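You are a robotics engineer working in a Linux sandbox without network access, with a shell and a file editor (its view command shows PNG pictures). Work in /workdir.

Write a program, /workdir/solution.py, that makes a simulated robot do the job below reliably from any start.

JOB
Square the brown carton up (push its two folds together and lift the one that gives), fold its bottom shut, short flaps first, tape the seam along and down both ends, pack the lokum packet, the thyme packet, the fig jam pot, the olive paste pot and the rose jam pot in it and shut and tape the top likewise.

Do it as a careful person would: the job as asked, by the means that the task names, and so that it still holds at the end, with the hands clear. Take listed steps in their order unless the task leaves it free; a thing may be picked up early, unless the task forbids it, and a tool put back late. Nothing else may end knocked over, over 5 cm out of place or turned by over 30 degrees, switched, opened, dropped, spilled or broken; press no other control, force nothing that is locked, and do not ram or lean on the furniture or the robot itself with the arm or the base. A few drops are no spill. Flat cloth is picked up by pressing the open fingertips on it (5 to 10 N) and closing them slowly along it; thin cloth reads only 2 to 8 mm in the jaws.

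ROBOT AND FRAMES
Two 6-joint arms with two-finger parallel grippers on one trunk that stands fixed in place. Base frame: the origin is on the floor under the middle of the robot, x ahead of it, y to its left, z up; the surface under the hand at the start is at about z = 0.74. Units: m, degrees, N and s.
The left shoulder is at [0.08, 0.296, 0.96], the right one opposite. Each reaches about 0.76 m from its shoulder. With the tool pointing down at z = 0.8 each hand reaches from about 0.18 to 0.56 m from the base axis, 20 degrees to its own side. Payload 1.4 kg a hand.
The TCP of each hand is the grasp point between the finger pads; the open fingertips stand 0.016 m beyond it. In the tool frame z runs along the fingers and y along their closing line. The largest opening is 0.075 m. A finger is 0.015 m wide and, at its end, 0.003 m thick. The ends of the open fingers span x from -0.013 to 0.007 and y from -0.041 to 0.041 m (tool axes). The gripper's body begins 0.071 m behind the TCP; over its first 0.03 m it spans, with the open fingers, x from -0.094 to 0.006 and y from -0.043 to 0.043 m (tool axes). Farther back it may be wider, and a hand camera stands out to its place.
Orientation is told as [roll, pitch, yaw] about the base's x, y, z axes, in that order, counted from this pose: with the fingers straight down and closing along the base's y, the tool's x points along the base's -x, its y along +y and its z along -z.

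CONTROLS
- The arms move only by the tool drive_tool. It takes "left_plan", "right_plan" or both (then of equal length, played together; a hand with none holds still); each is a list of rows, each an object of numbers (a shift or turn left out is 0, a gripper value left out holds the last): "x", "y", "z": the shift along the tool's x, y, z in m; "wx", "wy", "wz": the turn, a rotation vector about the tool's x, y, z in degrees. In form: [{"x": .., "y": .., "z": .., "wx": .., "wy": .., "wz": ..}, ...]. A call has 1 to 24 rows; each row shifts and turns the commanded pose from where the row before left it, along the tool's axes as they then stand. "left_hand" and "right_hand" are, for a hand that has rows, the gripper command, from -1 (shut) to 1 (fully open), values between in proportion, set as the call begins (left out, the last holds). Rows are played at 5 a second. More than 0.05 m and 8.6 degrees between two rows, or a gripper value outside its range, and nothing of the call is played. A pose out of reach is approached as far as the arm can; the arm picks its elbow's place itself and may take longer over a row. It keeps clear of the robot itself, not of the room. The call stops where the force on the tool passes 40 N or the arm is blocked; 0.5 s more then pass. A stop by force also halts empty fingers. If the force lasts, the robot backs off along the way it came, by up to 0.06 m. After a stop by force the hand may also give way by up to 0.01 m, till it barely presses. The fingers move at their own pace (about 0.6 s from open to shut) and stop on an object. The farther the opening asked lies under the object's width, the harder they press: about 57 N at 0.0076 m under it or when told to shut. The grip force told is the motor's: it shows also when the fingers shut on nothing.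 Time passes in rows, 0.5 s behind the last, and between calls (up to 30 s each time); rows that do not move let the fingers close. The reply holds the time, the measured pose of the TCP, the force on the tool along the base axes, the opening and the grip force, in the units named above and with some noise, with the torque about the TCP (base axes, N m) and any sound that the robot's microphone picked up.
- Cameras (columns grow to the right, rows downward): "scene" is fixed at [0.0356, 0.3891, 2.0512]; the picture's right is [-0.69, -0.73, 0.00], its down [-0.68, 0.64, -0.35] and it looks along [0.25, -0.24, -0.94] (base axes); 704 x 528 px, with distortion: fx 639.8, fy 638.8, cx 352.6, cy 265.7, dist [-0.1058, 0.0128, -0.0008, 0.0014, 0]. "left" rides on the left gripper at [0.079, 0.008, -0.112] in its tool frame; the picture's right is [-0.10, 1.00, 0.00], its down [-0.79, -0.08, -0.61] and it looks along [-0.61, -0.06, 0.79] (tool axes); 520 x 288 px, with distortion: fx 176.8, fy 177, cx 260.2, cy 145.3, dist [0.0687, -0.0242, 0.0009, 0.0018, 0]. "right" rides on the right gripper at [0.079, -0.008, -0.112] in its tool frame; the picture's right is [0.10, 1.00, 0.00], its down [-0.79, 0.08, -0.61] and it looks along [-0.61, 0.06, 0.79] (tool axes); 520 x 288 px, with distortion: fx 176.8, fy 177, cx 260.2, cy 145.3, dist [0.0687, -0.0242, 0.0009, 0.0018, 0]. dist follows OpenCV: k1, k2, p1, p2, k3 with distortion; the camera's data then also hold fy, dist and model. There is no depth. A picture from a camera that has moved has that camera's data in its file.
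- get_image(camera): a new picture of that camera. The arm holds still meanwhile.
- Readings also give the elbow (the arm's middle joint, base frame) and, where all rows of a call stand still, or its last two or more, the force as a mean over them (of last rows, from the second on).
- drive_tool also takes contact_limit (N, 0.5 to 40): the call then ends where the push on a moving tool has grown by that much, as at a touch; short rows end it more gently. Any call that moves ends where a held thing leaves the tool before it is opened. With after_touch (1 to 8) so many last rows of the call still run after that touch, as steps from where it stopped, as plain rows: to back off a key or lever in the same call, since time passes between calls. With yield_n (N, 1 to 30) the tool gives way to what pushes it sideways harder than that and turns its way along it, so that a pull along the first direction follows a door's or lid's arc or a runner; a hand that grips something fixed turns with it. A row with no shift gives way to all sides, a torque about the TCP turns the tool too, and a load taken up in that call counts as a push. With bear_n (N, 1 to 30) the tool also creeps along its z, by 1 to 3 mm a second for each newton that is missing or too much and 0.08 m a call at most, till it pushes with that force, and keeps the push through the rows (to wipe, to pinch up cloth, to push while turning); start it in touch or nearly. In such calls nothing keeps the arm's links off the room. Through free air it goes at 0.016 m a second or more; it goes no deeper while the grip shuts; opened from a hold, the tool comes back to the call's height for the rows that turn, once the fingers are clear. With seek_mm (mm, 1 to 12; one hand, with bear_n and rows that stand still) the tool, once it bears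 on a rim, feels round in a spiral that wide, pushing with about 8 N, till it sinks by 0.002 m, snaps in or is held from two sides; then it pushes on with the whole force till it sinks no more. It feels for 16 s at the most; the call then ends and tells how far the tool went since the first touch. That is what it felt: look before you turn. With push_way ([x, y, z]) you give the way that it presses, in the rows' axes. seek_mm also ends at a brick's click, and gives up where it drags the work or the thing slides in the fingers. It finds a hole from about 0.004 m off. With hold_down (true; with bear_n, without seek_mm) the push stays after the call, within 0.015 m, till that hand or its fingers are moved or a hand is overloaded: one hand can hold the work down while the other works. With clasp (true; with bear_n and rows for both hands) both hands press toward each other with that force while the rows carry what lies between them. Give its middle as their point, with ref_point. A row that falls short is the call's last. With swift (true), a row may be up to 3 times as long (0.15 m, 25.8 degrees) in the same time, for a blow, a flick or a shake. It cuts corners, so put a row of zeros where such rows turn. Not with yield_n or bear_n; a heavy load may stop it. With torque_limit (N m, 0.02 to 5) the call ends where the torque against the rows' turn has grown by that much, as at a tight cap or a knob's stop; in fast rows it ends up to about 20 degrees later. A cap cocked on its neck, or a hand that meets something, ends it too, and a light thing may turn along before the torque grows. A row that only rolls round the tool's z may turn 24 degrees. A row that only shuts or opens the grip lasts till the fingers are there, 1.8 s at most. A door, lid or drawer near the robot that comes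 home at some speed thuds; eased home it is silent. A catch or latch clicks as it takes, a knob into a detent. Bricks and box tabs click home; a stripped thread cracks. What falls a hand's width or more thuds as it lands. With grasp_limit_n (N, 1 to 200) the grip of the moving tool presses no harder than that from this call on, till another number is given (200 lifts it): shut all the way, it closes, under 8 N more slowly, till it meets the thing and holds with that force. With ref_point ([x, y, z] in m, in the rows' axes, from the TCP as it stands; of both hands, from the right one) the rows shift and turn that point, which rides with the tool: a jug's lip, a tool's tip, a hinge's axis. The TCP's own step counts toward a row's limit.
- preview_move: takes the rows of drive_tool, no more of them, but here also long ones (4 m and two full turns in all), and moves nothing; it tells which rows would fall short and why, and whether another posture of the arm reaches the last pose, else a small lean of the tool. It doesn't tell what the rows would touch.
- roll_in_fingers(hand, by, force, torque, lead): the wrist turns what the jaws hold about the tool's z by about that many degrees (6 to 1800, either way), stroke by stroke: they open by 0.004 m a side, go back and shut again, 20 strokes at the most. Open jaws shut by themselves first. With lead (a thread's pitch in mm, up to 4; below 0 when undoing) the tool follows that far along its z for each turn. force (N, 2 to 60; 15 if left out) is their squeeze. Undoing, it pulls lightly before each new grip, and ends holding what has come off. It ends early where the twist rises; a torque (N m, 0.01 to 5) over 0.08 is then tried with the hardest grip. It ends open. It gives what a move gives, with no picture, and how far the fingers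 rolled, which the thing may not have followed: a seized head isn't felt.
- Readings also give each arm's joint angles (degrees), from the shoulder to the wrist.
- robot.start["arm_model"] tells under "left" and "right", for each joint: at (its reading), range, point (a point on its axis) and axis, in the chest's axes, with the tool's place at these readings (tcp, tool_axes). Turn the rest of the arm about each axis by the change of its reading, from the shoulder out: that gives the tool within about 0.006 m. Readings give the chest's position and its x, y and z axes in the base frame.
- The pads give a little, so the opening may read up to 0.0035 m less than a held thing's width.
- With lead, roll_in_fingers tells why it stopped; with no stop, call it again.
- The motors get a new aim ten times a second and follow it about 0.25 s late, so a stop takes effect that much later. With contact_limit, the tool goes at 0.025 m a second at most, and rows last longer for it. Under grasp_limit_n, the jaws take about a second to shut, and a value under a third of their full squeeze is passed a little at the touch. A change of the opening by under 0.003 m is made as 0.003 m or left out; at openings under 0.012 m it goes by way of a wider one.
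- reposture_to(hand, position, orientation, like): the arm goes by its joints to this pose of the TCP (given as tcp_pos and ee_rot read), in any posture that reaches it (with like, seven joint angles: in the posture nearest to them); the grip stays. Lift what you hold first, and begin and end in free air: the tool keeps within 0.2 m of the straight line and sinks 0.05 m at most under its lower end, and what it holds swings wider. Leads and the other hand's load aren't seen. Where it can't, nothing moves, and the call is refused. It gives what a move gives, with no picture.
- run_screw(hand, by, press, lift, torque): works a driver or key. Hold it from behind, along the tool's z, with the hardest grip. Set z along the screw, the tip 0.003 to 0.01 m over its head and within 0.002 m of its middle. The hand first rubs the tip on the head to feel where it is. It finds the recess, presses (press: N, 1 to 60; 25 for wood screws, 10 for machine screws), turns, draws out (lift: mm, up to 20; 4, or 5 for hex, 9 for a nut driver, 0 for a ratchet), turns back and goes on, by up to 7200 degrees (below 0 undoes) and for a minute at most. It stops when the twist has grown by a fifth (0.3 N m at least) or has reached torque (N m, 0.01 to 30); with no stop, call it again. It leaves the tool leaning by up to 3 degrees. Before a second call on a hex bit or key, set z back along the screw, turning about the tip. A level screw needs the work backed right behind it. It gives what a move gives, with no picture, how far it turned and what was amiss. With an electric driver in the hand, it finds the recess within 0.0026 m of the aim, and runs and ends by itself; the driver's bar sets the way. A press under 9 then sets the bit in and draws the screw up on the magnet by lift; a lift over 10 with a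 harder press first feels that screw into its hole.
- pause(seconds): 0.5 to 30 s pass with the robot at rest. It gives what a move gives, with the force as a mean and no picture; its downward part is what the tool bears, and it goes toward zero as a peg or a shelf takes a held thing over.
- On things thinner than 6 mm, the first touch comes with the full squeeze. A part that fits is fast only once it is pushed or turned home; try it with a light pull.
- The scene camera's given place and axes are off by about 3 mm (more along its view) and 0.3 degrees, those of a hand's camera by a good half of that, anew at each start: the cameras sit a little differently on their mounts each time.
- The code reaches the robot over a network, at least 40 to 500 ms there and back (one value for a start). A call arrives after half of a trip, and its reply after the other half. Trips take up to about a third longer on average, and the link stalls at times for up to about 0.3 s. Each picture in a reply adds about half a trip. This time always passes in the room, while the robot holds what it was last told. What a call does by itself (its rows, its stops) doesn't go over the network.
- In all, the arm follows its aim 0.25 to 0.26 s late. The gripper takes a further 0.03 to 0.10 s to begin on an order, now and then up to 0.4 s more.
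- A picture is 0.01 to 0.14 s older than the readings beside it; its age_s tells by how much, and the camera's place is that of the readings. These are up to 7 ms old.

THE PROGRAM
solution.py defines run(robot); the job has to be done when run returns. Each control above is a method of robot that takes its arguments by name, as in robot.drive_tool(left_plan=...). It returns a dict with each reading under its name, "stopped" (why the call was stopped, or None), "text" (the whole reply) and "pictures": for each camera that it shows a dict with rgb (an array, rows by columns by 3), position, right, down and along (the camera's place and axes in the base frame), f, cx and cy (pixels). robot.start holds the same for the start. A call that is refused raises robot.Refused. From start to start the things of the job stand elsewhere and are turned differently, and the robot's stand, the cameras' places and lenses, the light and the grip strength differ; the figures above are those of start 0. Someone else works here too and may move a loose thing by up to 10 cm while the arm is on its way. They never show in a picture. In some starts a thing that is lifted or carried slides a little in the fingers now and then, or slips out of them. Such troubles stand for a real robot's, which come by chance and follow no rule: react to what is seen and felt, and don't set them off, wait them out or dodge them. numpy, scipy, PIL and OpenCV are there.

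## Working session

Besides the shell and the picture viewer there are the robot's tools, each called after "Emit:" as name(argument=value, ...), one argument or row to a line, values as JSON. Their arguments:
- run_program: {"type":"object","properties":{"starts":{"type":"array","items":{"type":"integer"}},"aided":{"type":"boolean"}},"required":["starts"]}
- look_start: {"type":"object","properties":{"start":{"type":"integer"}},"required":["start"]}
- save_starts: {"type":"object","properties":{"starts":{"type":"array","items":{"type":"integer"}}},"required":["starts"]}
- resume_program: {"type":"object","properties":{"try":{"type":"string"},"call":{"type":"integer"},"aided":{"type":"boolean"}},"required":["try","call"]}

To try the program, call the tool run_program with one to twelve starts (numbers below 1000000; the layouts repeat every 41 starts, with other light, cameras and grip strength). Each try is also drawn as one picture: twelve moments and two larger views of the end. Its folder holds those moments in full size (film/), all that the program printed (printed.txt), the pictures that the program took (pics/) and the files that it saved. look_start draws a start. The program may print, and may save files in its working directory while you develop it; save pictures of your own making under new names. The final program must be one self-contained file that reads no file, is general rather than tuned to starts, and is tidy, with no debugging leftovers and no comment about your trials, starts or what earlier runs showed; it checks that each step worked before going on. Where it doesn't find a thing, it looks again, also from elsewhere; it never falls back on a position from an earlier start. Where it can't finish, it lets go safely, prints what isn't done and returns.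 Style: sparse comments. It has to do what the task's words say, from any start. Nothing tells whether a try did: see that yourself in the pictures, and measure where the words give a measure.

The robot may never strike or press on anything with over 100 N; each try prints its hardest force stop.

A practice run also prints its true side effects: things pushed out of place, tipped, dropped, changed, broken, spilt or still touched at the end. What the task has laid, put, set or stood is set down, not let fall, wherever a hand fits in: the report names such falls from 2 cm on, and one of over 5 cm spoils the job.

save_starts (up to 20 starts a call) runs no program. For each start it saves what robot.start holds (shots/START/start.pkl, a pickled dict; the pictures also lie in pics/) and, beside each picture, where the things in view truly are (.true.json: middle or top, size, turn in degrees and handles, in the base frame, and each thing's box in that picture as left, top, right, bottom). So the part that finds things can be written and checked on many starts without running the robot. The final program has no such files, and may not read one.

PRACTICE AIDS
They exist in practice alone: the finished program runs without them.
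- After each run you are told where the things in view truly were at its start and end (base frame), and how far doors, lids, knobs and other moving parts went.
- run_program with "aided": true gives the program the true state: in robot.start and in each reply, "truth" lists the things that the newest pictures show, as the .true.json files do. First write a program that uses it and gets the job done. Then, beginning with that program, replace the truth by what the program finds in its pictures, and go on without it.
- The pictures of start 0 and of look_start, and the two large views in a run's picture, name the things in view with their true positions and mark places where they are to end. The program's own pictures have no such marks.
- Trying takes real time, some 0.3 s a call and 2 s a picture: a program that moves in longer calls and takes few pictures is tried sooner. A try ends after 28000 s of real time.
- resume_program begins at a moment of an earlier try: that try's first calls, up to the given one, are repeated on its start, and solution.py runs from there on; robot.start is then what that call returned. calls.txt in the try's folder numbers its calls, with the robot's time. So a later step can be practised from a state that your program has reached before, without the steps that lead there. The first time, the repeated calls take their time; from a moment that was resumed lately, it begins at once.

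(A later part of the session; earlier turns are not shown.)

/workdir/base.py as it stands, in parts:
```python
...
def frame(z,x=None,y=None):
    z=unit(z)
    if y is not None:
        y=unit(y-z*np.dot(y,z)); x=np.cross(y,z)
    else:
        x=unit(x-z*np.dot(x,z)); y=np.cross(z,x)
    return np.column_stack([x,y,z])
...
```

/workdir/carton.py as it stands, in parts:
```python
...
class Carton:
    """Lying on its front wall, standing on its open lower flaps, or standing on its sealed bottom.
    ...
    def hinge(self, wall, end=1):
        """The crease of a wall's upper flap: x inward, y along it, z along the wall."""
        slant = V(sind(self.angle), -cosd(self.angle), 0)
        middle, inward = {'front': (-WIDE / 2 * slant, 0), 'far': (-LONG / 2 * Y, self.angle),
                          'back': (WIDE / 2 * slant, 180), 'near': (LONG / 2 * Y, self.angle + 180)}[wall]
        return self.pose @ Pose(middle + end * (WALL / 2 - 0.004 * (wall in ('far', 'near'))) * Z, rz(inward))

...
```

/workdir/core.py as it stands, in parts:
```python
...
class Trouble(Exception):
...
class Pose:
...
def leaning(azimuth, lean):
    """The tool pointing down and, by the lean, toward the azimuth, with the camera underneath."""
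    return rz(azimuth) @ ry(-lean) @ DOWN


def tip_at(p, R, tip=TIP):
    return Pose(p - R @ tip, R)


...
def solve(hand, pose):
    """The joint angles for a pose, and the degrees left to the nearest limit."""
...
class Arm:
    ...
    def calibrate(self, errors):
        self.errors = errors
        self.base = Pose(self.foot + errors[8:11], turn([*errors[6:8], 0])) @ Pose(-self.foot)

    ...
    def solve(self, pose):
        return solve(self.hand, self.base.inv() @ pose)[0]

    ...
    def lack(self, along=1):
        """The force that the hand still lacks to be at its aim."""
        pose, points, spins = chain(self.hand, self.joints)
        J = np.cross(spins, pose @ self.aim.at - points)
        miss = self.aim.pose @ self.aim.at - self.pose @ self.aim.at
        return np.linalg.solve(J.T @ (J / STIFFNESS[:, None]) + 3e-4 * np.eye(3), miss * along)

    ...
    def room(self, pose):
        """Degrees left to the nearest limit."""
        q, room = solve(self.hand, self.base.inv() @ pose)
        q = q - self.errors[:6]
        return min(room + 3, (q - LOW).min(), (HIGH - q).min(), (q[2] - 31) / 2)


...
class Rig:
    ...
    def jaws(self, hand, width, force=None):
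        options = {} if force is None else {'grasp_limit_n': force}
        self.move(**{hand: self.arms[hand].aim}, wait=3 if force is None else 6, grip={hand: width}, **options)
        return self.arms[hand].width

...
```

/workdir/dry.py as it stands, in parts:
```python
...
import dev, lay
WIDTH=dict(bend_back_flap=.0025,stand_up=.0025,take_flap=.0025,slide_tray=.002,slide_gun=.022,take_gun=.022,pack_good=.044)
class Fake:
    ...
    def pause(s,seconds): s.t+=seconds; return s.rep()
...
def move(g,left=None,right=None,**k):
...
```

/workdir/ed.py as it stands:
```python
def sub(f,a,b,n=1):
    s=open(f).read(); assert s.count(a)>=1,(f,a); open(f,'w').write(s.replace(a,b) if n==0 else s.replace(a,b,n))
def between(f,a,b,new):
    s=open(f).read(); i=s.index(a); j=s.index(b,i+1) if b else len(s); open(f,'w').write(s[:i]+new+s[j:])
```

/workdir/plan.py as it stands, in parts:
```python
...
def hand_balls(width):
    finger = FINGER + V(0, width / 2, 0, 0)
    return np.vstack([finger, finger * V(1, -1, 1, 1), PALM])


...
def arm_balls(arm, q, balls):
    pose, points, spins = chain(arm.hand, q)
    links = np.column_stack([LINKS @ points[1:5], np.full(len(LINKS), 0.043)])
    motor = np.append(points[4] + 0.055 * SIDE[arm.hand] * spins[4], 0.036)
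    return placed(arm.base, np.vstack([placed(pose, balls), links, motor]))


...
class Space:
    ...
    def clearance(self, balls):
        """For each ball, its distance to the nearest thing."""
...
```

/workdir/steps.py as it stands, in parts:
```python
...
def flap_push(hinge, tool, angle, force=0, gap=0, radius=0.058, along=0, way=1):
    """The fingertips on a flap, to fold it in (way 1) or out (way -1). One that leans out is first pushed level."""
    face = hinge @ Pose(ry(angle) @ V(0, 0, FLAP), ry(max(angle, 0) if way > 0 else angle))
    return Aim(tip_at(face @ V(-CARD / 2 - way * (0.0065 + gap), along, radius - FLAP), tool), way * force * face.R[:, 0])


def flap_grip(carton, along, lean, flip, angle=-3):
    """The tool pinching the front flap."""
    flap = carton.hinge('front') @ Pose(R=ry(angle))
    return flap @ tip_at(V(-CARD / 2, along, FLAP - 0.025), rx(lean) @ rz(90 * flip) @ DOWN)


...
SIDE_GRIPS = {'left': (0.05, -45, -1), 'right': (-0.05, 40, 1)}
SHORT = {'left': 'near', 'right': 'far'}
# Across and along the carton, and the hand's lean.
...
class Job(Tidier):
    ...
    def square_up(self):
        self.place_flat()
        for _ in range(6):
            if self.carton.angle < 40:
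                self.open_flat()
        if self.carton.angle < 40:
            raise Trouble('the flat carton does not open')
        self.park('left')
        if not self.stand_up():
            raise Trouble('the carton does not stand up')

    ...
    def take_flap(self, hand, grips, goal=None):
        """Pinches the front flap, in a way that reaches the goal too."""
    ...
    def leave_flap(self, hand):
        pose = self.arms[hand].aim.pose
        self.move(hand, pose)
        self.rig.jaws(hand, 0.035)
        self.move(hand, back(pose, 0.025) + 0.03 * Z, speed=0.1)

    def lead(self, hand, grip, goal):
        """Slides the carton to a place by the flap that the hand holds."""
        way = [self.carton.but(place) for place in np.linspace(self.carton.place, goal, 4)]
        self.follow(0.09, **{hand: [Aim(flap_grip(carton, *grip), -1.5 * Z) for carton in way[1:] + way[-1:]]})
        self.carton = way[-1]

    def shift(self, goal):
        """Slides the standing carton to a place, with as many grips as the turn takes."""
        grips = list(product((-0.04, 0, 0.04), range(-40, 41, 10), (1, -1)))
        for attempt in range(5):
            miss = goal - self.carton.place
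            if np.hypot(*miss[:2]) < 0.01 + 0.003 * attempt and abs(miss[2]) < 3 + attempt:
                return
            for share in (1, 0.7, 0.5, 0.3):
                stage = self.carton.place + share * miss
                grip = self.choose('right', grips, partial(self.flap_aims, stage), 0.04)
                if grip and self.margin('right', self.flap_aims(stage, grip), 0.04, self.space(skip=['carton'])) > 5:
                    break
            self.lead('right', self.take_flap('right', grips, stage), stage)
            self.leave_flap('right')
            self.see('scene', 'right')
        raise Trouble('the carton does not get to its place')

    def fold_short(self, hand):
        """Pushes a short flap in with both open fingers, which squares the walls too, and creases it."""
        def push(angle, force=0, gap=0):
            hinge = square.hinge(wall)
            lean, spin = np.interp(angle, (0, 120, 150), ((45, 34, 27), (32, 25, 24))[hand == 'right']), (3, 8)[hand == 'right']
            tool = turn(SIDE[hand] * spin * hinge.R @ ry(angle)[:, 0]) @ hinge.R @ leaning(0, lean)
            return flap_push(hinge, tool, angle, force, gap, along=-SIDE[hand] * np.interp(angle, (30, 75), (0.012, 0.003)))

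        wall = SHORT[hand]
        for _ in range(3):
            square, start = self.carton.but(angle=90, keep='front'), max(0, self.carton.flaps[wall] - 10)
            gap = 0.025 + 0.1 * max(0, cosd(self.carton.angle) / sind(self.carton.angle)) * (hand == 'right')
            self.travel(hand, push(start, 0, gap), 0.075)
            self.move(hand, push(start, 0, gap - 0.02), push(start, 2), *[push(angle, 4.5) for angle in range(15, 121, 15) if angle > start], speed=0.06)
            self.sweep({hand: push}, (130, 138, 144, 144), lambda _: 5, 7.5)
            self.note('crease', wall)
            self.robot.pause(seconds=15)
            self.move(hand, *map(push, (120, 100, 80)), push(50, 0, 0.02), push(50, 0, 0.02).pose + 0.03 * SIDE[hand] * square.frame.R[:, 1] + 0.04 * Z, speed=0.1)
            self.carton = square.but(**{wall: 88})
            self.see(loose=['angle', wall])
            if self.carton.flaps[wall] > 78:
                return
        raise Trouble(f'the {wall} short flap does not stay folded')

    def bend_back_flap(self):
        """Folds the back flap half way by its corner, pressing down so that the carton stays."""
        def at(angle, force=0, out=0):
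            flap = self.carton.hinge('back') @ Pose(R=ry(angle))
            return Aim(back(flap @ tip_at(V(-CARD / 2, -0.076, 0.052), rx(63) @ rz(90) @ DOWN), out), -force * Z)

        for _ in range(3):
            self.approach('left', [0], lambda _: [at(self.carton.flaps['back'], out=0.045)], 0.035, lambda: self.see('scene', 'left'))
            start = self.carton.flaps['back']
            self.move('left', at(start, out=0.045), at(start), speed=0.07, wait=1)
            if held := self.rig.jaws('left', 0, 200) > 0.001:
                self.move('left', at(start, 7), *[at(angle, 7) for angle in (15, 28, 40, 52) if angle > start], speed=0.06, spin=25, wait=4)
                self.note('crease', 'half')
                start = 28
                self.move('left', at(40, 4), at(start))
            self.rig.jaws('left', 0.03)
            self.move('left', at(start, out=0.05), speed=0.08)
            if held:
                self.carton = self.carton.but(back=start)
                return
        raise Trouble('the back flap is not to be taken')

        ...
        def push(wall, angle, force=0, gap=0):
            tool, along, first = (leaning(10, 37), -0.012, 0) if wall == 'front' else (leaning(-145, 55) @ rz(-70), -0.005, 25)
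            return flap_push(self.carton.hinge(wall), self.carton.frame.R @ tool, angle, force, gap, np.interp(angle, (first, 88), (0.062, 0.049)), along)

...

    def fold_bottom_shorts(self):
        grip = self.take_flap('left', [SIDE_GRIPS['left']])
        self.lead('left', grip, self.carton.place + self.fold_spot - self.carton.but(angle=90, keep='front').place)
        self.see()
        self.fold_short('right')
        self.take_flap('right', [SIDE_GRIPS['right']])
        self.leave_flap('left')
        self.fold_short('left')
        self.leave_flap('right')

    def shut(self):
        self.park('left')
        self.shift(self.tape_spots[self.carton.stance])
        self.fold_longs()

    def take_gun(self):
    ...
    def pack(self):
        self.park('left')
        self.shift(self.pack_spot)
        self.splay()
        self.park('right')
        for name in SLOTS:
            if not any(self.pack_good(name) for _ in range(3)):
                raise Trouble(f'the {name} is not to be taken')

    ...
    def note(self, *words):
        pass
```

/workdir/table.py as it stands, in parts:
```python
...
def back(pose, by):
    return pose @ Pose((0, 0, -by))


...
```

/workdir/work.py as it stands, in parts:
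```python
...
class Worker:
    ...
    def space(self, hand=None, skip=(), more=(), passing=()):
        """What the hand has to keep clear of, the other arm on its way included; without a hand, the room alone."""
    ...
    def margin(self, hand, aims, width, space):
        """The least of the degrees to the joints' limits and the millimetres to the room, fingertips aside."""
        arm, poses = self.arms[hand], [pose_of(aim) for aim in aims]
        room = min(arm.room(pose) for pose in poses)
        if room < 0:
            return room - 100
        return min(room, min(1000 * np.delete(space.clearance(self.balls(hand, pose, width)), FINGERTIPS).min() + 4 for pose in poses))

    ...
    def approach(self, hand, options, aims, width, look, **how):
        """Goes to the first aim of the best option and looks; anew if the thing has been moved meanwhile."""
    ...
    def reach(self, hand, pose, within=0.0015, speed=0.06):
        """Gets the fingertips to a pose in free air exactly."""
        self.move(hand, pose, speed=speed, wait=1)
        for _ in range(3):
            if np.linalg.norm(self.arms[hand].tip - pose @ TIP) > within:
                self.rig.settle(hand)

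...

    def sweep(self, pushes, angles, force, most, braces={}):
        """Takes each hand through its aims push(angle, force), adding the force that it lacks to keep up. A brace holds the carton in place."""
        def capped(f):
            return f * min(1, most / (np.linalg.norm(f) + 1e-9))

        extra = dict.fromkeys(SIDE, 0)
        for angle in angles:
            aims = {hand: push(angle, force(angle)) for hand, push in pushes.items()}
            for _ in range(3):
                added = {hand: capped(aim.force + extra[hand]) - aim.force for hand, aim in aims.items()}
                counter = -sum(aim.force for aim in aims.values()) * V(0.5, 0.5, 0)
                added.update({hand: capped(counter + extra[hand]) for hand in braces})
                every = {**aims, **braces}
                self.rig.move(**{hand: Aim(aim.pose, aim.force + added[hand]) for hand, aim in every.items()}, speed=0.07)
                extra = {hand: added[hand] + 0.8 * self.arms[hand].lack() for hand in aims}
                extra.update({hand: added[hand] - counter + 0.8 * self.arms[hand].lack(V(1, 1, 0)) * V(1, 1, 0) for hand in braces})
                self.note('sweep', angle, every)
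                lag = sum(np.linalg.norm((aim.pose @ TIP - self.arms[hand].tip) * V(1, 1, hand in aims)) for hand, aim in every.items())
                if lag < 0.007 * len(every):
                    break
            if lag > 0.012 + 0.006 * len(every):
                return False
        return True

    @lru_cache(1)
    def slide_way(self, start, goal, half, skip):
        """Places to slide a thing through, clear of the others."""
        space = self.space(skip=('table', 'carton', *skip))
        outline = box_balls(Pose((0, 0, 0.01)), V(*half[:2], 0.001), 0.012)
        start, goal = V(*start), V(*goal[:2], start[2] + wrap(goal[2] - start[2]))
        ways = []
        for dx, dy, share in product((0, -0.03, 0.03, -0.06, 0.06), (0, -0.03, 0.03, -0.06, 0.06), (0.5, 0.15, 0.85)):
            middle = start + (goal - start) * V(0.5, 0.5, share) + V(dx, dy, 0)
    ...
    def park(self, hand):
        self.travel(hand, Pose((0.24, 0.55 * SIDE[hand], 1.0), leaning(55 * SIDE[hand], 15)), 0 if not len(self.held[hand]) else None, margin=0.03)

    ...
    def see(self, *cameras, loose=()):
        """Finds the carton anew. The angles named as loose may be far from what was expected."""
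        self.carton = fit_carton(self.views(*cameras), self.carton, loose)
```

```bash
cd /workdir && grep -h -E 'crease (half|back|front)' runs/071*/log.txt runs/069*/log.txt runs/063*/log.txt | cut -c1-120; cat > t/g2.py <<'E'
import sys; sys.path.insert(0,'/workdir')
from steps import *
for stance,yaw in (('open',56),('sealed',46)):
  c=Carton(stance,[.42,-.08,yaw,90,0,90,0,90])
  a=Arm('left'); a.calibrate(np.r_[0,.5,0,3,0,-1,np.zeros(2),.008,np.zeros(8)])
  for wall,s in (('back',1),('front',-1)):
    for flip in (1,-1):
      for lean in (45,55,63,72):
        r=[]
        for ang in (0,25,50,65,78):
            P=c.hinge(wall)@Pose(R=ry(ang))@tip_at(V(-CARD/2,-.076*s,.054),rx(s*lean)@rz(90*s*flip)@DOWN)
            r.append(round(a.room(P)))
        if min(r[:3])>0: print(stance,wall,flip,lean,r,a.solve(P).round())
E
python t/g2.py
```

```text
#317 note crease half o(420 -81 56.4) 87 -2,95,50,95 0
#331 note crease back o(419 -81 56.5) 87 -2,99,91,98 0
#349 note crease front o(447 -40 59.5) 87 6,96,90,94 0
#295 note crease half o(421 -87 55.0) 88 -2,96,51,96 0
#309 note crease back o(420 -89 54.8) 87 -2,99,91,98 0
#331 note crease front o(451 -45 62.0) 87 2,94,90,93 0
#287 note crease half o(413 -88 55.1) 87 -1,99,51,98 0
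#301 note crease back o(411 -90 54.7) 87 -2,101,91,99 0
#320 note crease front o(436 -54 55.4) 87 2,95,90,93 10
#601 note crease half s(420 -88 45.7) 93 -1,95,51,96 0
#615 note crease back s(420 -88 45.7) 93 -2,98,91,100 0
#634 note crease front s(425 -86 48.0) 93 81,90,90,91 0
#233 note crease half o(428 -83 55.0) 88 -2,95,51,95 0
#247 note crease back o(426 -85 55.1) 87 -2,100,89,100 0
#266 note crease front o(428 -81 55.0) 87 84,98,91,97 0
open back 1 45 [40, 38, 31, 19, 9] [ 72.  35. 108.  -6. 169. -34.]
open back 1 55 [47, 45, 34, 23, 17] [ 72.  33. 124. -45. 161. -60.]
open back 1 63 [41, 44, 38, 29, 24] [ 71.  32. 132. -61. 153. -68.]
open back 1 72 [32, 34, 35, 25, 11] [ 70.  31. 139. -74. 143. -74.]
open front 1 45 [34, 42, 46, 39, 22] [ 31.  26. 139. -63.  43.  72.]
open front 1 55 [40, 47, 37, 31, 12] [ 34.  25. 146. -73.  56.  75.]
open front 1 63 [45, 42, 31, 25, 5] [ 38.  26. 150. -80.  67.  77.]
open front 1 72 [45, 35, 26, 15, -2] [ 43.  27. 154. -87.  81.  78.]
sealed back 1 45 [45, 46, 40, 27, 19] [ 70.  45. 124. -55. 159. -59.]
sealed back 1 55 [43, 41, 40, 31, 10] [ 69.  45. 133. -75. 149. -69.]
sealed back 1 63 [35, 33, 31, 15, -2] [ 67.  47. 138. -87. 139. -73.]
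sealed back 1 72 [27, 25, 13, 0, -12] [ 64.  49. 143. -97. 128. -76.]
sealed front 1 45 [43, 47, 46, 35, 18] [ 26.  44. 130. -67.  29.  66.]
sealed front 1 55 [46, 40, 36, 23, 3] [ 28.  45. 138. -82.  40.  72.]
sealed front 1 63 [38, 32, 27, 10, -7] [ 31.  47. 143. -92.  50.  75.]
sealed front 1 72 [31, 26, 10, -4, -17] [  35.   49.  147. -102.   63.   77.]
```

```bash
cd /workdir && grep -h -E ' see (fold_longs|hold_flaps|fold_top|tape|fold_short)' runs/069*/log.txt runs/063*/log.txt runs/065*/log.txt runs/071*/log.txt | cut -c1-150; cat runs/069*/log.txt | sed -n '/== 8/,/== 9/p' | grep -v swp | cut -c1-140
```

```text
#543 see fold_top_shorts s(364 -49 39.6) 93 -1,-40,1,-37 err [-4, 3] [-0. -1.]  
#547 see fold_top_shorts s(364 -49 39.6) 93 -1,-40,1,-37 err [-3, 3] [-1. -0.]  
#570 see fold_top_shorts s(364 -49 39.3) 93 -1,68,0,92 err [-3, 4] [-0. -1.]  
#590 see fold_longs s(421 -87 46.0) 93 -0,68,0,92 err [-4, 4] [-0.  0.]  
#607 see fold_longs s(420 -88 45.8) 93 -1,96,24,97 err [-5, 3] [ 0. -0.]  
#622 see fold_longs s(420 -88 45.7) 93 -2,91,90,93 err [-3, 3] [-0.  0.]  
#639 see fold_longs s(425 -86 48.1) 93 46,88,53,89 err [-3, 3] [-0.  1.]  
#656 see hold_flaps s(425 -86 48.1) 93 46,88,53,89 err [-6, 3] [ 0. -1.]  
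#659 see hold_flaps s(425 -86 48.0) 93 83,90,88,90 err [-5, 3] [0. 1.]  
#715 see tape s(425 -86 48.0) 93 90,90,90,90 err [-5, 3] [-0. -0.]  
#221 see fold_longs o(428 -82 55.5) 87 -1,82,-1,96 err [-5, 3] [-0. -0.]  
#239 see fold_longs o(428 -83 55.0) 87 -2,96,24,96 err [-5, 3] [-0. -0.]  
#254 see fold_longs o(426 -85 55.1) 87 -2,98,91,97 err [-4, 4] [-1.  0.]  
#271 see fold_longs o(429 -80 55.0) 87 48,98,53,97 err [-5, 2] [-0.  0.]  
#306 see hold_flaps o(429 -80 55.0) 87 48,98,53,97 err [-6, 3] [ 0. -1.]  
#309 see hold_flaps o(430 -79 54.9) 87 90,95,90,91 err [-5, 1] [-0. -1.]  
#373 see tape o(443 -89 56.6) 87 90,92,90,90 err [-10, 5] [-0. -5.]  
#308 see hold_flaps o(429 -80 55.0) 87 48,98,53,97 err [-7, 4] [ 0. -1.]  
#311 see hold_flaps o(430 -79 55.0) 87 90,95,90,90 err [-4, 1] [-0. -1.]  
#367 see tape o(437 -86 56.6) 87 90,92,90,90 err [-4, 2] [-0. -1.]  
#208 see fold_short o(407 -121 0.2) 87 -3,101,0,0 err [5, -5] [-0.  1.] BAD o(412 -126 0.2) 88 -5,87,3,1 
#233 see fold_short o(409 -120 0.6) 87 -3,84,0,94 err [5, -3] [-0.  1.] BAD o(413 -124 0.5) 88 -4,98,4,98 
#308 see fold_longs o(422 -78 56.0) 87 -1,84,0,93 err [4, -4] [0. 1.]  
#323 see fold_longs o(420 -81 56.5) 87 -2,96,24,96 err [4, -5] [0. 0.]  
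#338 see fold_longs o(419 -82 56.5) 87 -2,98,91,97 err [5, -4] [-0. -1.]  
#354 see fold_longs o(446 -41 59.7) 87 2,96,53,94 err [-26, -49] [-1. -2.] BAD o(420 -90 58.9) 85 50,92,42,96 
#185 see fold_short o(410 -130 -0.1) 87 -3,100,-1,0 err [2, 7] [0. 5.] BAD o(412 -123 0.4) 92 -6,84,3,-5 
#210 see fold_short o(411 -130 0.3) 87 -3,83,-1,96 err [1, 4] [-0.  1.] BAD o(413 -126 -0.0) 88 -5,102,2,96 
#285 see fold_longs o(421 -86 55.8) 87 -1,83,-1,95 err [0, 4] [-1.  0.]  
#301 see fold_longs o(421 -87 54.8) 87 -2,97,25,97 err [0, 5] [ 0. -1.]  
#316 see fold_longs o(420 -89 54.8) 87 -2,98,91,97 err [1, 6] [-1.  0.]  
#336 see fold_longs o(452 -44 62.1) 87 2,94,53,93 err [-31, -38] [-4. -0.] BAD o(421 -82 58.3) 87 53,99,55,90 
#176 see fold_short o(409 -133 -0.4) 87 -2,98,-0,0 err [1, 6] [ 1. -0.] BAD o(410 -127 0.3) 87 -5,84,3,0 
#201 see fold_short o(413 -133 -0.8) 87 -4,84,-0,92 err [1, 8] [ 1. -1.] BAD o(414 -125 0.1) 86 -5,99,5,94 
#275 see fold_longs o(413 -87 55.4) 87 -1,84,-0,91 err [1, 7] [ 1. -1.]  
#293 see fold_longs o(413 -88 54.6) 87 -1,100,25,98 err [0, 4] [ 1. -1.]  
#308 see fold_longs o(411 -90 54.6) 87 -2,97,90,95 err [1, 7] [0. 0.]  
#325 see fold_longs o(421 -75 55.6) 87 2,90,53,89 err [-4, 0] [0. 0.] BAD o(417 -76 56.1) 88 50,99,54,95 
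#151 see fold_short o(404 -123 0.7) 87 -3,101,-0,0 err [8, -4] [-0.  0.]  
#176 see fold_short o(408 -123 0.7) 87 -3,84,-0,97 err [7, -1] [-0.  0.]  
#570 == 8 t=870 cpu=9 real=391
#575 see take_flap s(364 -49 39.3) 93 -1,68,0,92 err [-4, 4] [-0. -1.]  
#587 see shift s(421 -87 46.0) 93 -0,68,0,92 err [-4, 3] [ 0. -0.]  
#590 see fold_longs s(421 -87 46.0) 93 -0,68,0,92 err [-4, 4] [-0.  0.]  
#597 see bend_back_flap s(421 -87 46.0) 93 -0,91,0,92 err [-6, 5] [-0.  2.]  
#601 note crease half s(420 -88 45.7) 93 -1,95,51,96 0
#607 see fold_longs s(420 -88 45.8) 93 -1,96,24,97 err [-5, 3] [ 0. -0.]  
#615 note crease back s(420 -88 45.7) 93 -2,98,91,100 0
#622 see fold_longs s(420 -88 45.7) 93 -2,91,90,93 err [-3, 3] [-0.  0.]  
#634 note crease front s(425 -86 48.0) 93 81,90,90,91 0
#639 see fold_longs s(425 -86 48.1) 93 46,88,53,89 err [-3, 3] [-0.  1.]  
#639 == 9 t=964 cpu=12 real=554
```

```bash
cd /workdir && cat runs/071_start7/log.txt | sed -n '/== 1/,$p' | grep -v -e swp -e '^    ' | cut -c1-170; grep -h -E 'see (shift|take_flap)' runs/071_start{13,22,4}/log.txt runs/069*/log.txt | cut -c1-100
```

```text
#59 == 1 t=110 cpu=19 real=121
#63 see spin_flat l(450 -85 -39.3) 2 err [8, -5] [ 0. -0.]  
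#66 see spin_flat l(450 -85 -39.3) 2 err [8, -7] [-0. -0.]  
#79 see spin_flat l(436 -81 -4.3) 2 err [8, -6] [ 0. -1.]  
#86 see pin l(436 -81 -4.3) 2 err [9, -5] [ 0. -0.]  
#94 note pin -2.5 4.4 4.4 4.9 5.8 3.2
#104 see open_flat l(446 -45 -5.1) 60 err [9, -5] [-0. -1.]  
#110 see stand_up l(446 -45 -5.1) 60 err [8, -3] [-0. -0.]  
#123 see stand_up o(399 -80 -0.1) 56 -0,1,1,0 err [0, -4] [0. 7.] BAD o(399 -85 0.3) 63 -2,6,3,-1 
#123 == 2 t=216 cpu=22 real=245
#128 see take_flap o(399 -80 -0.0) 56 -0,1,1,0 err [7, -3] [ 0. -0.]  
#138 see fold_bottom_shorts o(393 -153 0.6) 57 -2,1,1,0 err [8, -3] [ 1. -1.]  
#146 note crease far o(404 -124 0.6) 86 -3,139,-0,0 0
#151 see fold_short o(404 -123 0.7) 87 -3,101,-0,0 err [8, -4] [-0.  0.]  
#155 see take_flap o(404 -123 0.6) 87 -3,101,-0,0 err [8, -3] [-0. -1.]  
#171 note crease near o(409 -120 0.8) 90 -3,84,-0,143 0
#176 see fold_short o(408 -123 0.7) 87 -3,84,-0,97 err [7, -1] [-0.  0.]  
#179 == 3 t=314 cpu=24 real=417
#186 see take_flap o(408 -123 0.7) 87 -1,84,-0,97 err [8, -3] [-0. -1.]  
#198 see shift o(408 -110 17.1) 87 -1,84,-0,97 err [8, -3] [-0. -1.]  
#198 choose (0.04, 20, -1) [(6, 117, 20), (18, 117, 20), (12, 115, 20), (0, 115, 20)] [18. 17. 80. 84. 69. 78.]
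#198 EXC Traceback (most recent call last):
  File "/workdir/harness.py", line 61, in guarded
  File "/workdir/devjob.py", line 97, in go
  File "/workdir/steps.py", line 269, in shut
  File "/workdir/steps.py", line 171, in shift
  File "/workdir/steps.py", line 139, in take_flap
  File "/workdir/work.py", line 98, in approach
core.Trouble: the right hand cannot get there

#186 see take_flap o(393 -77 0.1) 57 -0,1,1,0 err [5, -4] [-1.  1.]  
#212 see take_flap o(407 -121 0.4) 87 -3,101,0,0 err [6, -6] [0. 1.]  
#243 see take_flap o(409 -120 0.6) 87 -1,84,0,94 err [5, -4] [-0.  0.]  
#255 see shift o(411 -102 17.3) 87 -1,84,0,93 err [5, -5] [-0.  0.]  
#259 see take_flap o(410 -102 17.2) 87 -1,84,0,93 err [5, -4] [ 0. -0.]  
#271 see shift o(409 -97 28.4) 87 -2,84,0,93 err [4, -4] [ 0. -1.]  
#276 see take_flap o(409 -97 28.4) 87 -2,84,0,93 err [5, -5] [ 1. -0.]  
#288 see shift o(408 -91 36.9) 87 -1,84,0,93 err [5, -5] [ 0. -0.]  
#292 see take_flap o(408 -91 36.9) 87 -1,84,0,93 err [5, -4] [ 0. -0.] BAD o(413 -95 37.3) 87 -1,102
#304 see shift o(422 -78 56.0) 87 -1,84,0,93 err [4, -6] [0. 0.]  
#163 see take_flap o(401 -86 -0.2) 57 -0,1,1,0 err [2, 3] [-0.  1.]  
#189 see take_flap o(410 -130 -0.1) 87 -3,100,-1,0 err [2, 4] [0. 1.]  
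#220 see take_flap o(411 -130 0.3) 87 -1,83,-1,96 err [1, 4] [-0.  0.]  
#232 see shift o(413 -120 16.3) 87 -1,83,-1,96 err [1, 3] [-0.  0.]  
#236 see take_flap o(413 -120 16.3) 87 -1,83,-1,96 err [0, 3] [-0.  0.]  
#248 see shift o(413 -113 27.6) 87 -1,83,-1,96 err [0, 4] [-0. -1.]  
#253 see take_flap o(413 -113 27.6) 87 -1,83,-1,96 err [2, 4] [-0.  0.]  
#265 see shift o(415 -105 36.0) 87 -1,83,-1,96 err [1, 4] [-0.  0.]  
#269 see take_flap o(415 -105 36.0) 87 -1,83,-1,96 err [2, 4] [-0.  0.]  
#281 see shift o(421 -86 55.8) 87 -1,83,-1,95 err [1, 5] [-0.  0.]  
#153 see take_flap o(411 -85 -0.6) 54 -0,0,1,0 err [-1, 5] [ 0. -1.]  
#180 see take_flap o(409 -133 -0.4) 87 -2,98,-0,0 err [1, 5] [0. 0.]  
#211 see take_flap o(413 -133 -0.8) 87 -1,84,-0,92 err [1, 7] [ 1. -0.]  
#223 see shift o(411 -125 15.5) 87 -1,84,-0,92 err [1, 8] [ 0. -0.]  
#227 see take_flap o(411 -125 15.5) 87 -1,84,-0,92 err [1, 7] [1. 0.]  
#239 see shift o(410 -114 27.4) 87 -1,84,-0,92 err [0, 7] [ 1. -0.]  
#244 see take_flap o(410 -114 27.3) 87 -1,84,-0,92 err [0, 6] [ 0. -1.]  
#256 see shift o(411 -109 35.5) 87 -1,84,-0,91 err [1, 7] [ 1. -1.]  
#260 see take_flap o(411 -109 35.5) 87 -1,84,-0,91 err [1, 5] [ 0. -1.]  
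#272 see shift o(413 -87 55.5) 87 -1,84,-0,91 err [1, 5] [ 1. -1.]  
#400 see take_flap s(430 -84 60.1) 93 1,-0,1,0 err [-3, 1] [-0.  0.]  
#412 see shift s(373 -52 41.3) 93 -1,-0,1,0 err [-4, 2] [-0. -1.]  
#575 see take_flap s(364 -49 39.3) 93 -1,68,0,92 err [-4, 4] [-0. -1.]  
#587 see shift s(421 -87 46.0) 93 -0,68,0,92 err [-4, 3] [ 0. -0.]  
```

```bash
cd /workdir && cat > t/g2.py <<'E'
import sys; sys.path.insert(0,'/workdir')
from steps import *
a=Arm('left'); a.calibrate(np.r_[0,.5,0,3,0,-1,np.zeros(2),.008,np.zeros(8)])
sp=Space(TRUNK)
for name,cs in (('bottom',[('open',(.41,-.12,0)),('open',(.415,-.1,28)),('open',(.42,-.08,56))]),('topack',[('sealed',(.43,-.085,60)),('sealed',(.37,-.05,41.5)),('sealed',(.43,.015,52))]),('totape',[('sealed',(.37,-.05,41.5)),('sealed',(.42,-.08,46))]),('off',[('sealed',(.46,-.14,40)),('sealed',(.46,-.14,75)),('sealed',(.42,-.08,56))])):
  out=[]
  for grip in product((0,.03,.06),range(-60,1,10),(1,-1)):
    P=[flap_grip(Carton(s,[*p,90,0,0,0,0]),*grip) for s,p in cs]; P+=[back(p,.025)+.03*Z for p in P]
    out.append((round(min(a.room(p) for p in P)),grip,round(1000*min(sp.clearance(arm_balls(a,a.solve(p),hand_balls(.04))).min() for p in P))))
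  print(name,sorted(out)[::-1][:8])
E
python t/g2.py
```

```text
bottom [(40, (0.06, -60, -1), 56), (37, (0.03, -60, -1), 72), (34, (0, -60, -1), 92), (33, (0.06, -50, -1), 80), (29, (0.03, -50, -1), 93), (26, (0, -50, -1), 109), (24, (0.06, -40, -1), 106), (20, (0.03, -40, -1), 108)]
topack [(37, (0.03, -60, -1), 15), (36, (0.06, -50, -1), 6), (36, (0, -60, -1), 34), (33, (0.03, -50, -1), 21), (30, (0.06, -60, -1), -5), (29, (0, -50, -1), 38), (28, (0.06, -40, -1), 31), (24, (0.03, -40, -1), 41)]
totape [(42, (0.06, -50, -1), 6), (42, (0, -60, -1), 34), (40, (0.03, -50, -1), 21), (37, (0.03, -60, -1), 15), (36, (0.06, -40, -1), 31), (36, (0, -50, -1), 38), (32, (0.03, -40, -1), 41), (31, (0.06, -60, -1), -5)]
off [(22, (0.06, -60, -1), 22), (19, (0.03, -60, -1), 41), (14, (0, -60, -1), 62), (13, (0.06, -50, -1), 27), (7, (0.03, -50, -1), 51), (-1, (0, -50, -1), 68), (-9, (0.06, -40, -1), 47), (-9, (0.03, -40, -1), 58)]
```

```bash
cd /workdir && cp steps.py old/steps_071.py && cp work.py old/work_071.py && cat > t/e1.py <<'E'
import sys; sys.path.insert(0,'/workdir')
from ed import *
between('steps.py','    def shift(self, goal):','    def fold_short(self',
'''    def shift(self, goal):
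        """Slides the standing carton to a place, with as many grips as that takes."""
        def handy(choice):
            hand, aims = choice[1], partial(self.flap_aims, self.carton.place + choice[0] * miss)
            return max(self.margin(hand, aims(grip), 0.04, self.space(skip=['carton'])) for grip in FLAP_GRIPS[hand])

        for attempt in range(6):
            miss = goal - self.carton.place
            if np.hypot(*miss[:2]) < 0.01 + 0.003 * attempt and abs(miss[2]) < 3 + attempt:
                return
            share, hand = max(product((1, 0.5, 0.25), SIDE), key=lambda choice: min(handy(choice), 10))
            stage = self.carton.place + share * miss
            self.park(OTHER[hand])
            self.lead(hand, self.take_flap(hand, FLAP_GRIPS[hand], stage), stage)
            self.leave_flap(hand)
            self.see('scene', hand)
        raise Trouble('the carton does not get to its place')

''')
between('steps.py','    def bend_back_flap(self):','    def fold_bottom_shorts(self',
'''    def fold_long(self, wall):
        """Folds a long flap by its corner, pressing down so that the carton stays, and lets the crease set."""
        def at(angle, force=0, out=0):
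            flap = self.carton.hinge(wall) @ Pose(R=ry(angle))
            return Aim(back(flap @ tip_at(V(-CARD / 2, 0.076 * side, 0.054), rx(-50 * side) @ rz(-90 * side) @ DOWN), out), -force * Z)

        side = 1 if wall == 'front' else -1
        for _ in range(4):
            self.approach('left', [0], lambda _: [at(self.carton.flaps[wall], out=0.045)], 0.035, lambda: self.see('scene', 'left'))
            angle = self.carton.flaps[wall]
            self.move('left', at(angle, out=0.045), at(angle), speed=0.07, wait=1)
            if self.rig.jaws('left', 0, 200) > 0.001:
                self.move('left', at(angle, 7), *[at(step, 7) for step in range(17, 83, 13) if step > angle], speed=0.06, spin=25)
                self.note('crease', wall)
                self.robot.pause(seconds=10)
                angle = 48
                self.move('left', at(70, 5), at(58, 2), at(angle))
            self.rig.jaws('left', 0.03)
            self.move('left', at(angle, out=0.05), speed=0.08)
            self.carton = self.carton.but(**{wall: angle})
            self.see('scene', 'left', loose=[wall])
            if self.carton.flaps[wall] > 38:
                return
        raise Trouble(f'the {wall} long flap does not stay folded')

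    def fold_longs(self):
        """The right hand holds both short flaps down till the back flap lies on them."""
        def hold(up, force=0, aside=0):
            return Aim(self.carton.frame @ tip_at(V(-0.043 - 0.1 * max(up, 0), -aside, self.carton.rim + up), leaning(0, 14)), -force * Z)

        self.approach('right', [0], lambda _: [hold(0.085, aside=0.008)], 0.075, lambda: self.see('scene', 'right'))
        self.reach('right', hold(0.04, aside=0.008).pose, speed=0.08)
        self.move('right', hold(0.012, 1), hold(-0.009, 3.5), speed=0.05)
        self.carton = self.carton.but(far=96, near=96)
        self.fold_long('back')
        self.move('right', hold(0), hold(0.085), speed=0.1)
        self.carton = self.carton.but(far=90, near=90)
        self.park('right')
        self.fold_long('front')

''')
sub('steps.py',"""        self.park('left')
        self.shift(self.tape_spots[self.carton.stance])
""","""        self.shift(self.tape_spots[self.carton.stance])
        self.park('left')
""")
sub('steps.py',"""        self.park('left')
        self.shift(self.pack_spot)
""","""        self.shift(self.pack_spot)
""")
sub('steps.py',"SHORT = {","""FLAP_GRIPS = {'left': list(product((0, 0.03), range(-60, -19, 10), [-1])), 'right': list(product((-0.04, 0, 0.04), range(-40, 41, 10), (1, -1)))}
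OTHER = {'left': 'right', 'right': 'left'}
SHORT = {""")
between('work.py','    def sweep(self','    @lru_cache',
'''    def sweep(self, pushes, angles, force, most):
        """Takes each hand through its aims push(angle, force), adding the force that it lacks to keep up."""
        extra = dict.fromkeys(pushes, 0)
        for angle in angles:
            aims = {hand: push(angle, force(angle)) for hand, push in pushes.items()}
            for _ in range(3):
                forces = {hand: aim.force + extra[hand] for hand, aim in aims.items()}
                forces = {hand: f * min(1, most / (np.linalg.norm(f) + 1e-9)) for hand, f in forces.items()}
                self.rig.move(**{hand: Aim(aim.pose, forces[hand]) for hand, aim in aims.items()}, speed=0.07)
                extra = {hand: forces[hand] - aim.force + 0.8 * self.arms[hand].lack() for hand, aim in aims.items()}
                self.note('sweep', angle, aims)
                lag = sum(np.linalg.norm(aim.pose @ TIP - self.arms[hand].tip) for hand, aim in aims.items())
                if lag < 0.007 * len(aims):
                    break
            if lag > 0.012 + 0.006 * len(aims):
                return

''')
sub('dry.py','bend_back_flap=','fold_long=')
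E
python t/e1.py && timeout 500 python dry.py 23456789 34 7 2>&1 | cut -c1-150
```

```text
layout 34 front 218 rear 628
   ARMS shut/fold_longs/fold_long 7
   ROOMr tape/run_tape 7
   ROOMl shut/fold_longs/fold_long -25
   TIGHTl shut/fold_longs/fold_long 3 [ 27.  49. 133. -82.  33.  76.]
   time 779
layout 7 front 274 rear 657
   ARMS shut/fold_longs/fold_long 7
   ROOMr tape/run_tape 7
   TIGHTl pack/pack_good 4 [-11.  65.  38.  67.  90.   1.]
   ROOMl shut/fold_longs/fold_long -25
   TIGHTl shut/fold_longs/fold_long 3 [ 27.  49. 133. -82.  33.  76.]
   time 779
```

```bash
cd /workdir && cp old/work_071.py work.py && cat > t/e1.py <<'E'
import sys; sys.path.insert(0,'/workdir')
from ed import *
between('steps.py','    def fold_long(self, wall):','    def fold_bottom_shorts(self',
'''    def bend_long(self, wall, most, lean, dwell):
        """Folds a long flap by its corner, pressing down so that the carton stays, and lets the crease set."""
        def at(angle, force=0, out=0):
            flap = self.carton.hinge(wall) @ Pose(R=ry(angle))
            return Aim(back(flap @ tip_at(V(-CARD / 2, 0.076 * side, 0.053), rx(-lean * side) @ rz(-90 * side) @ DOWN), out), -force * Z)

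        side, rest = 1 if wall == 'front' else -1, 0.56 * most
        for _ in range(4):
            self.approach('left', [0], lambda _: [at(self.carton.flaps[wall], out=0.045)], 0.035, lambda: self.see('scene', 'left'))
            angle = self.carton.flaps[wall]
            self.move('left', at(angle, out=0.045), at(angle), speed=0.07, wait=1)
            if self.rig.jaws('left', 0, 200) > 0.001:
                self.move('left', at(angle, 7), *[at(step, 7) for step in range(most % 13, most + 1, 13) if step > angle], speed=0.06, spin=25)
                self.note('crease', wall)
                self.robot.pause(seconds=dwell)
                self.move('left', at((most + rest) / 2, 4), at(angle := rest))
            self.rig.jaws('left', 0.03)
            self.move('left', at(angle, out=0.05), speed=0.08)
            self.carton = self.carton.but(**{wall: 0.92 * angle})
            self.see('scene', 'left', loose=[wall])
            if self.carton.flaps[wall] > rest - 12:
                return
        raise Trouble(f'the {wall} long flap does not bend')

    def fold_back_flap(self):
        """The right hand holds both short flaps down till the back flap lies on them."""
        def push(angle, force=0, gap=0):
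            tool = self.carton.frame.R @ leaning(-145, 55) @ rz(-70)
            return flap_push(self.carton.hinge('back'), tool, angle, force, gap, np.interp(angle, (25, 88), (0.062, 0.049)), -0.005)

        def hold(up, force=0, aside=0):
            return Aim(self.carton.frame @ tip_at(V(-0.043 - 0.1 * max(up, 0), -aside, self.carton.rim + up), leaning(0, 14)), -force * Z)

        self.approach('right', [0], lambda _: [hold(0.085, aside=0.008)], 0.075, lambda: self.see('scene', 'right'))
        self.reach('right', hold(0.04, aside=0.008).pose, speed=0.08)
        self.move('right', hold(0.012, 1), hold(-0.009, 3.5), speed=0.05)
        self.carton = self.carton.but(far=96, near=96)
        if self.carton.flaps['back'] < 18:
            self.bend_long('back', 52, 63, 1)
        start = self.carton.flaps['back']
        self.approach('left', [0], lambda _: [push(start - 2, 0, 0.02)], 0, lambda: self.see('scene', 'left'))
        self.move('left', push(start - 2, 0, 0.02), push(start), speed=0.05)
        angles = [angle for angle in (36, 50, 65, 78, 88, 88) if angle > start]
        if self.sweep({'left': push}, angles, lambda angle: np.interp(angle, (25, 55, 90), (0, 4, 6.5)), 10, {'right': hold(-0.009, 3.5)}):
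            self.move('left', push(89, 10))
        self.note('crease', 'back')
        self.move('right', hold(0), hold(0.085), speed=0.1)
        self.carton = self.carton.but(back=89, far=90, near=90)
        self.park('right')
        self.robot.pause(seconds=6)
        self.move('left', push(75), push(50), push(35), push(30, 0, 0.03), speed=0.08)
        self.carton = self.carton.but(back=52)
        self.see('scene', 'left', loose=['back'])

    def fold_longs(self):
        for _ in range(3):
            self.fold_back_flap()
            if self.carton.flaps['back'] > 42:
                return self.bend_long('front', 82, 43, 12)
            self.park('left')
        raise Trouble('the back long flap does not stay folded')

''')
sub('dry.py','fold_long=','bend_long=')
E
python t/e1.py && timeout 500 python dry.py 23456789 34 2>&1 | cut -c1-150
cat solution.py
```

```text
layout 34 front 218 rear 628
   ROOMr tape/run_tape 7
   time 806
import sys; sys.path.insert(0,'/workdir')
from devjob import *
def run(robot):
    play(robot)
```

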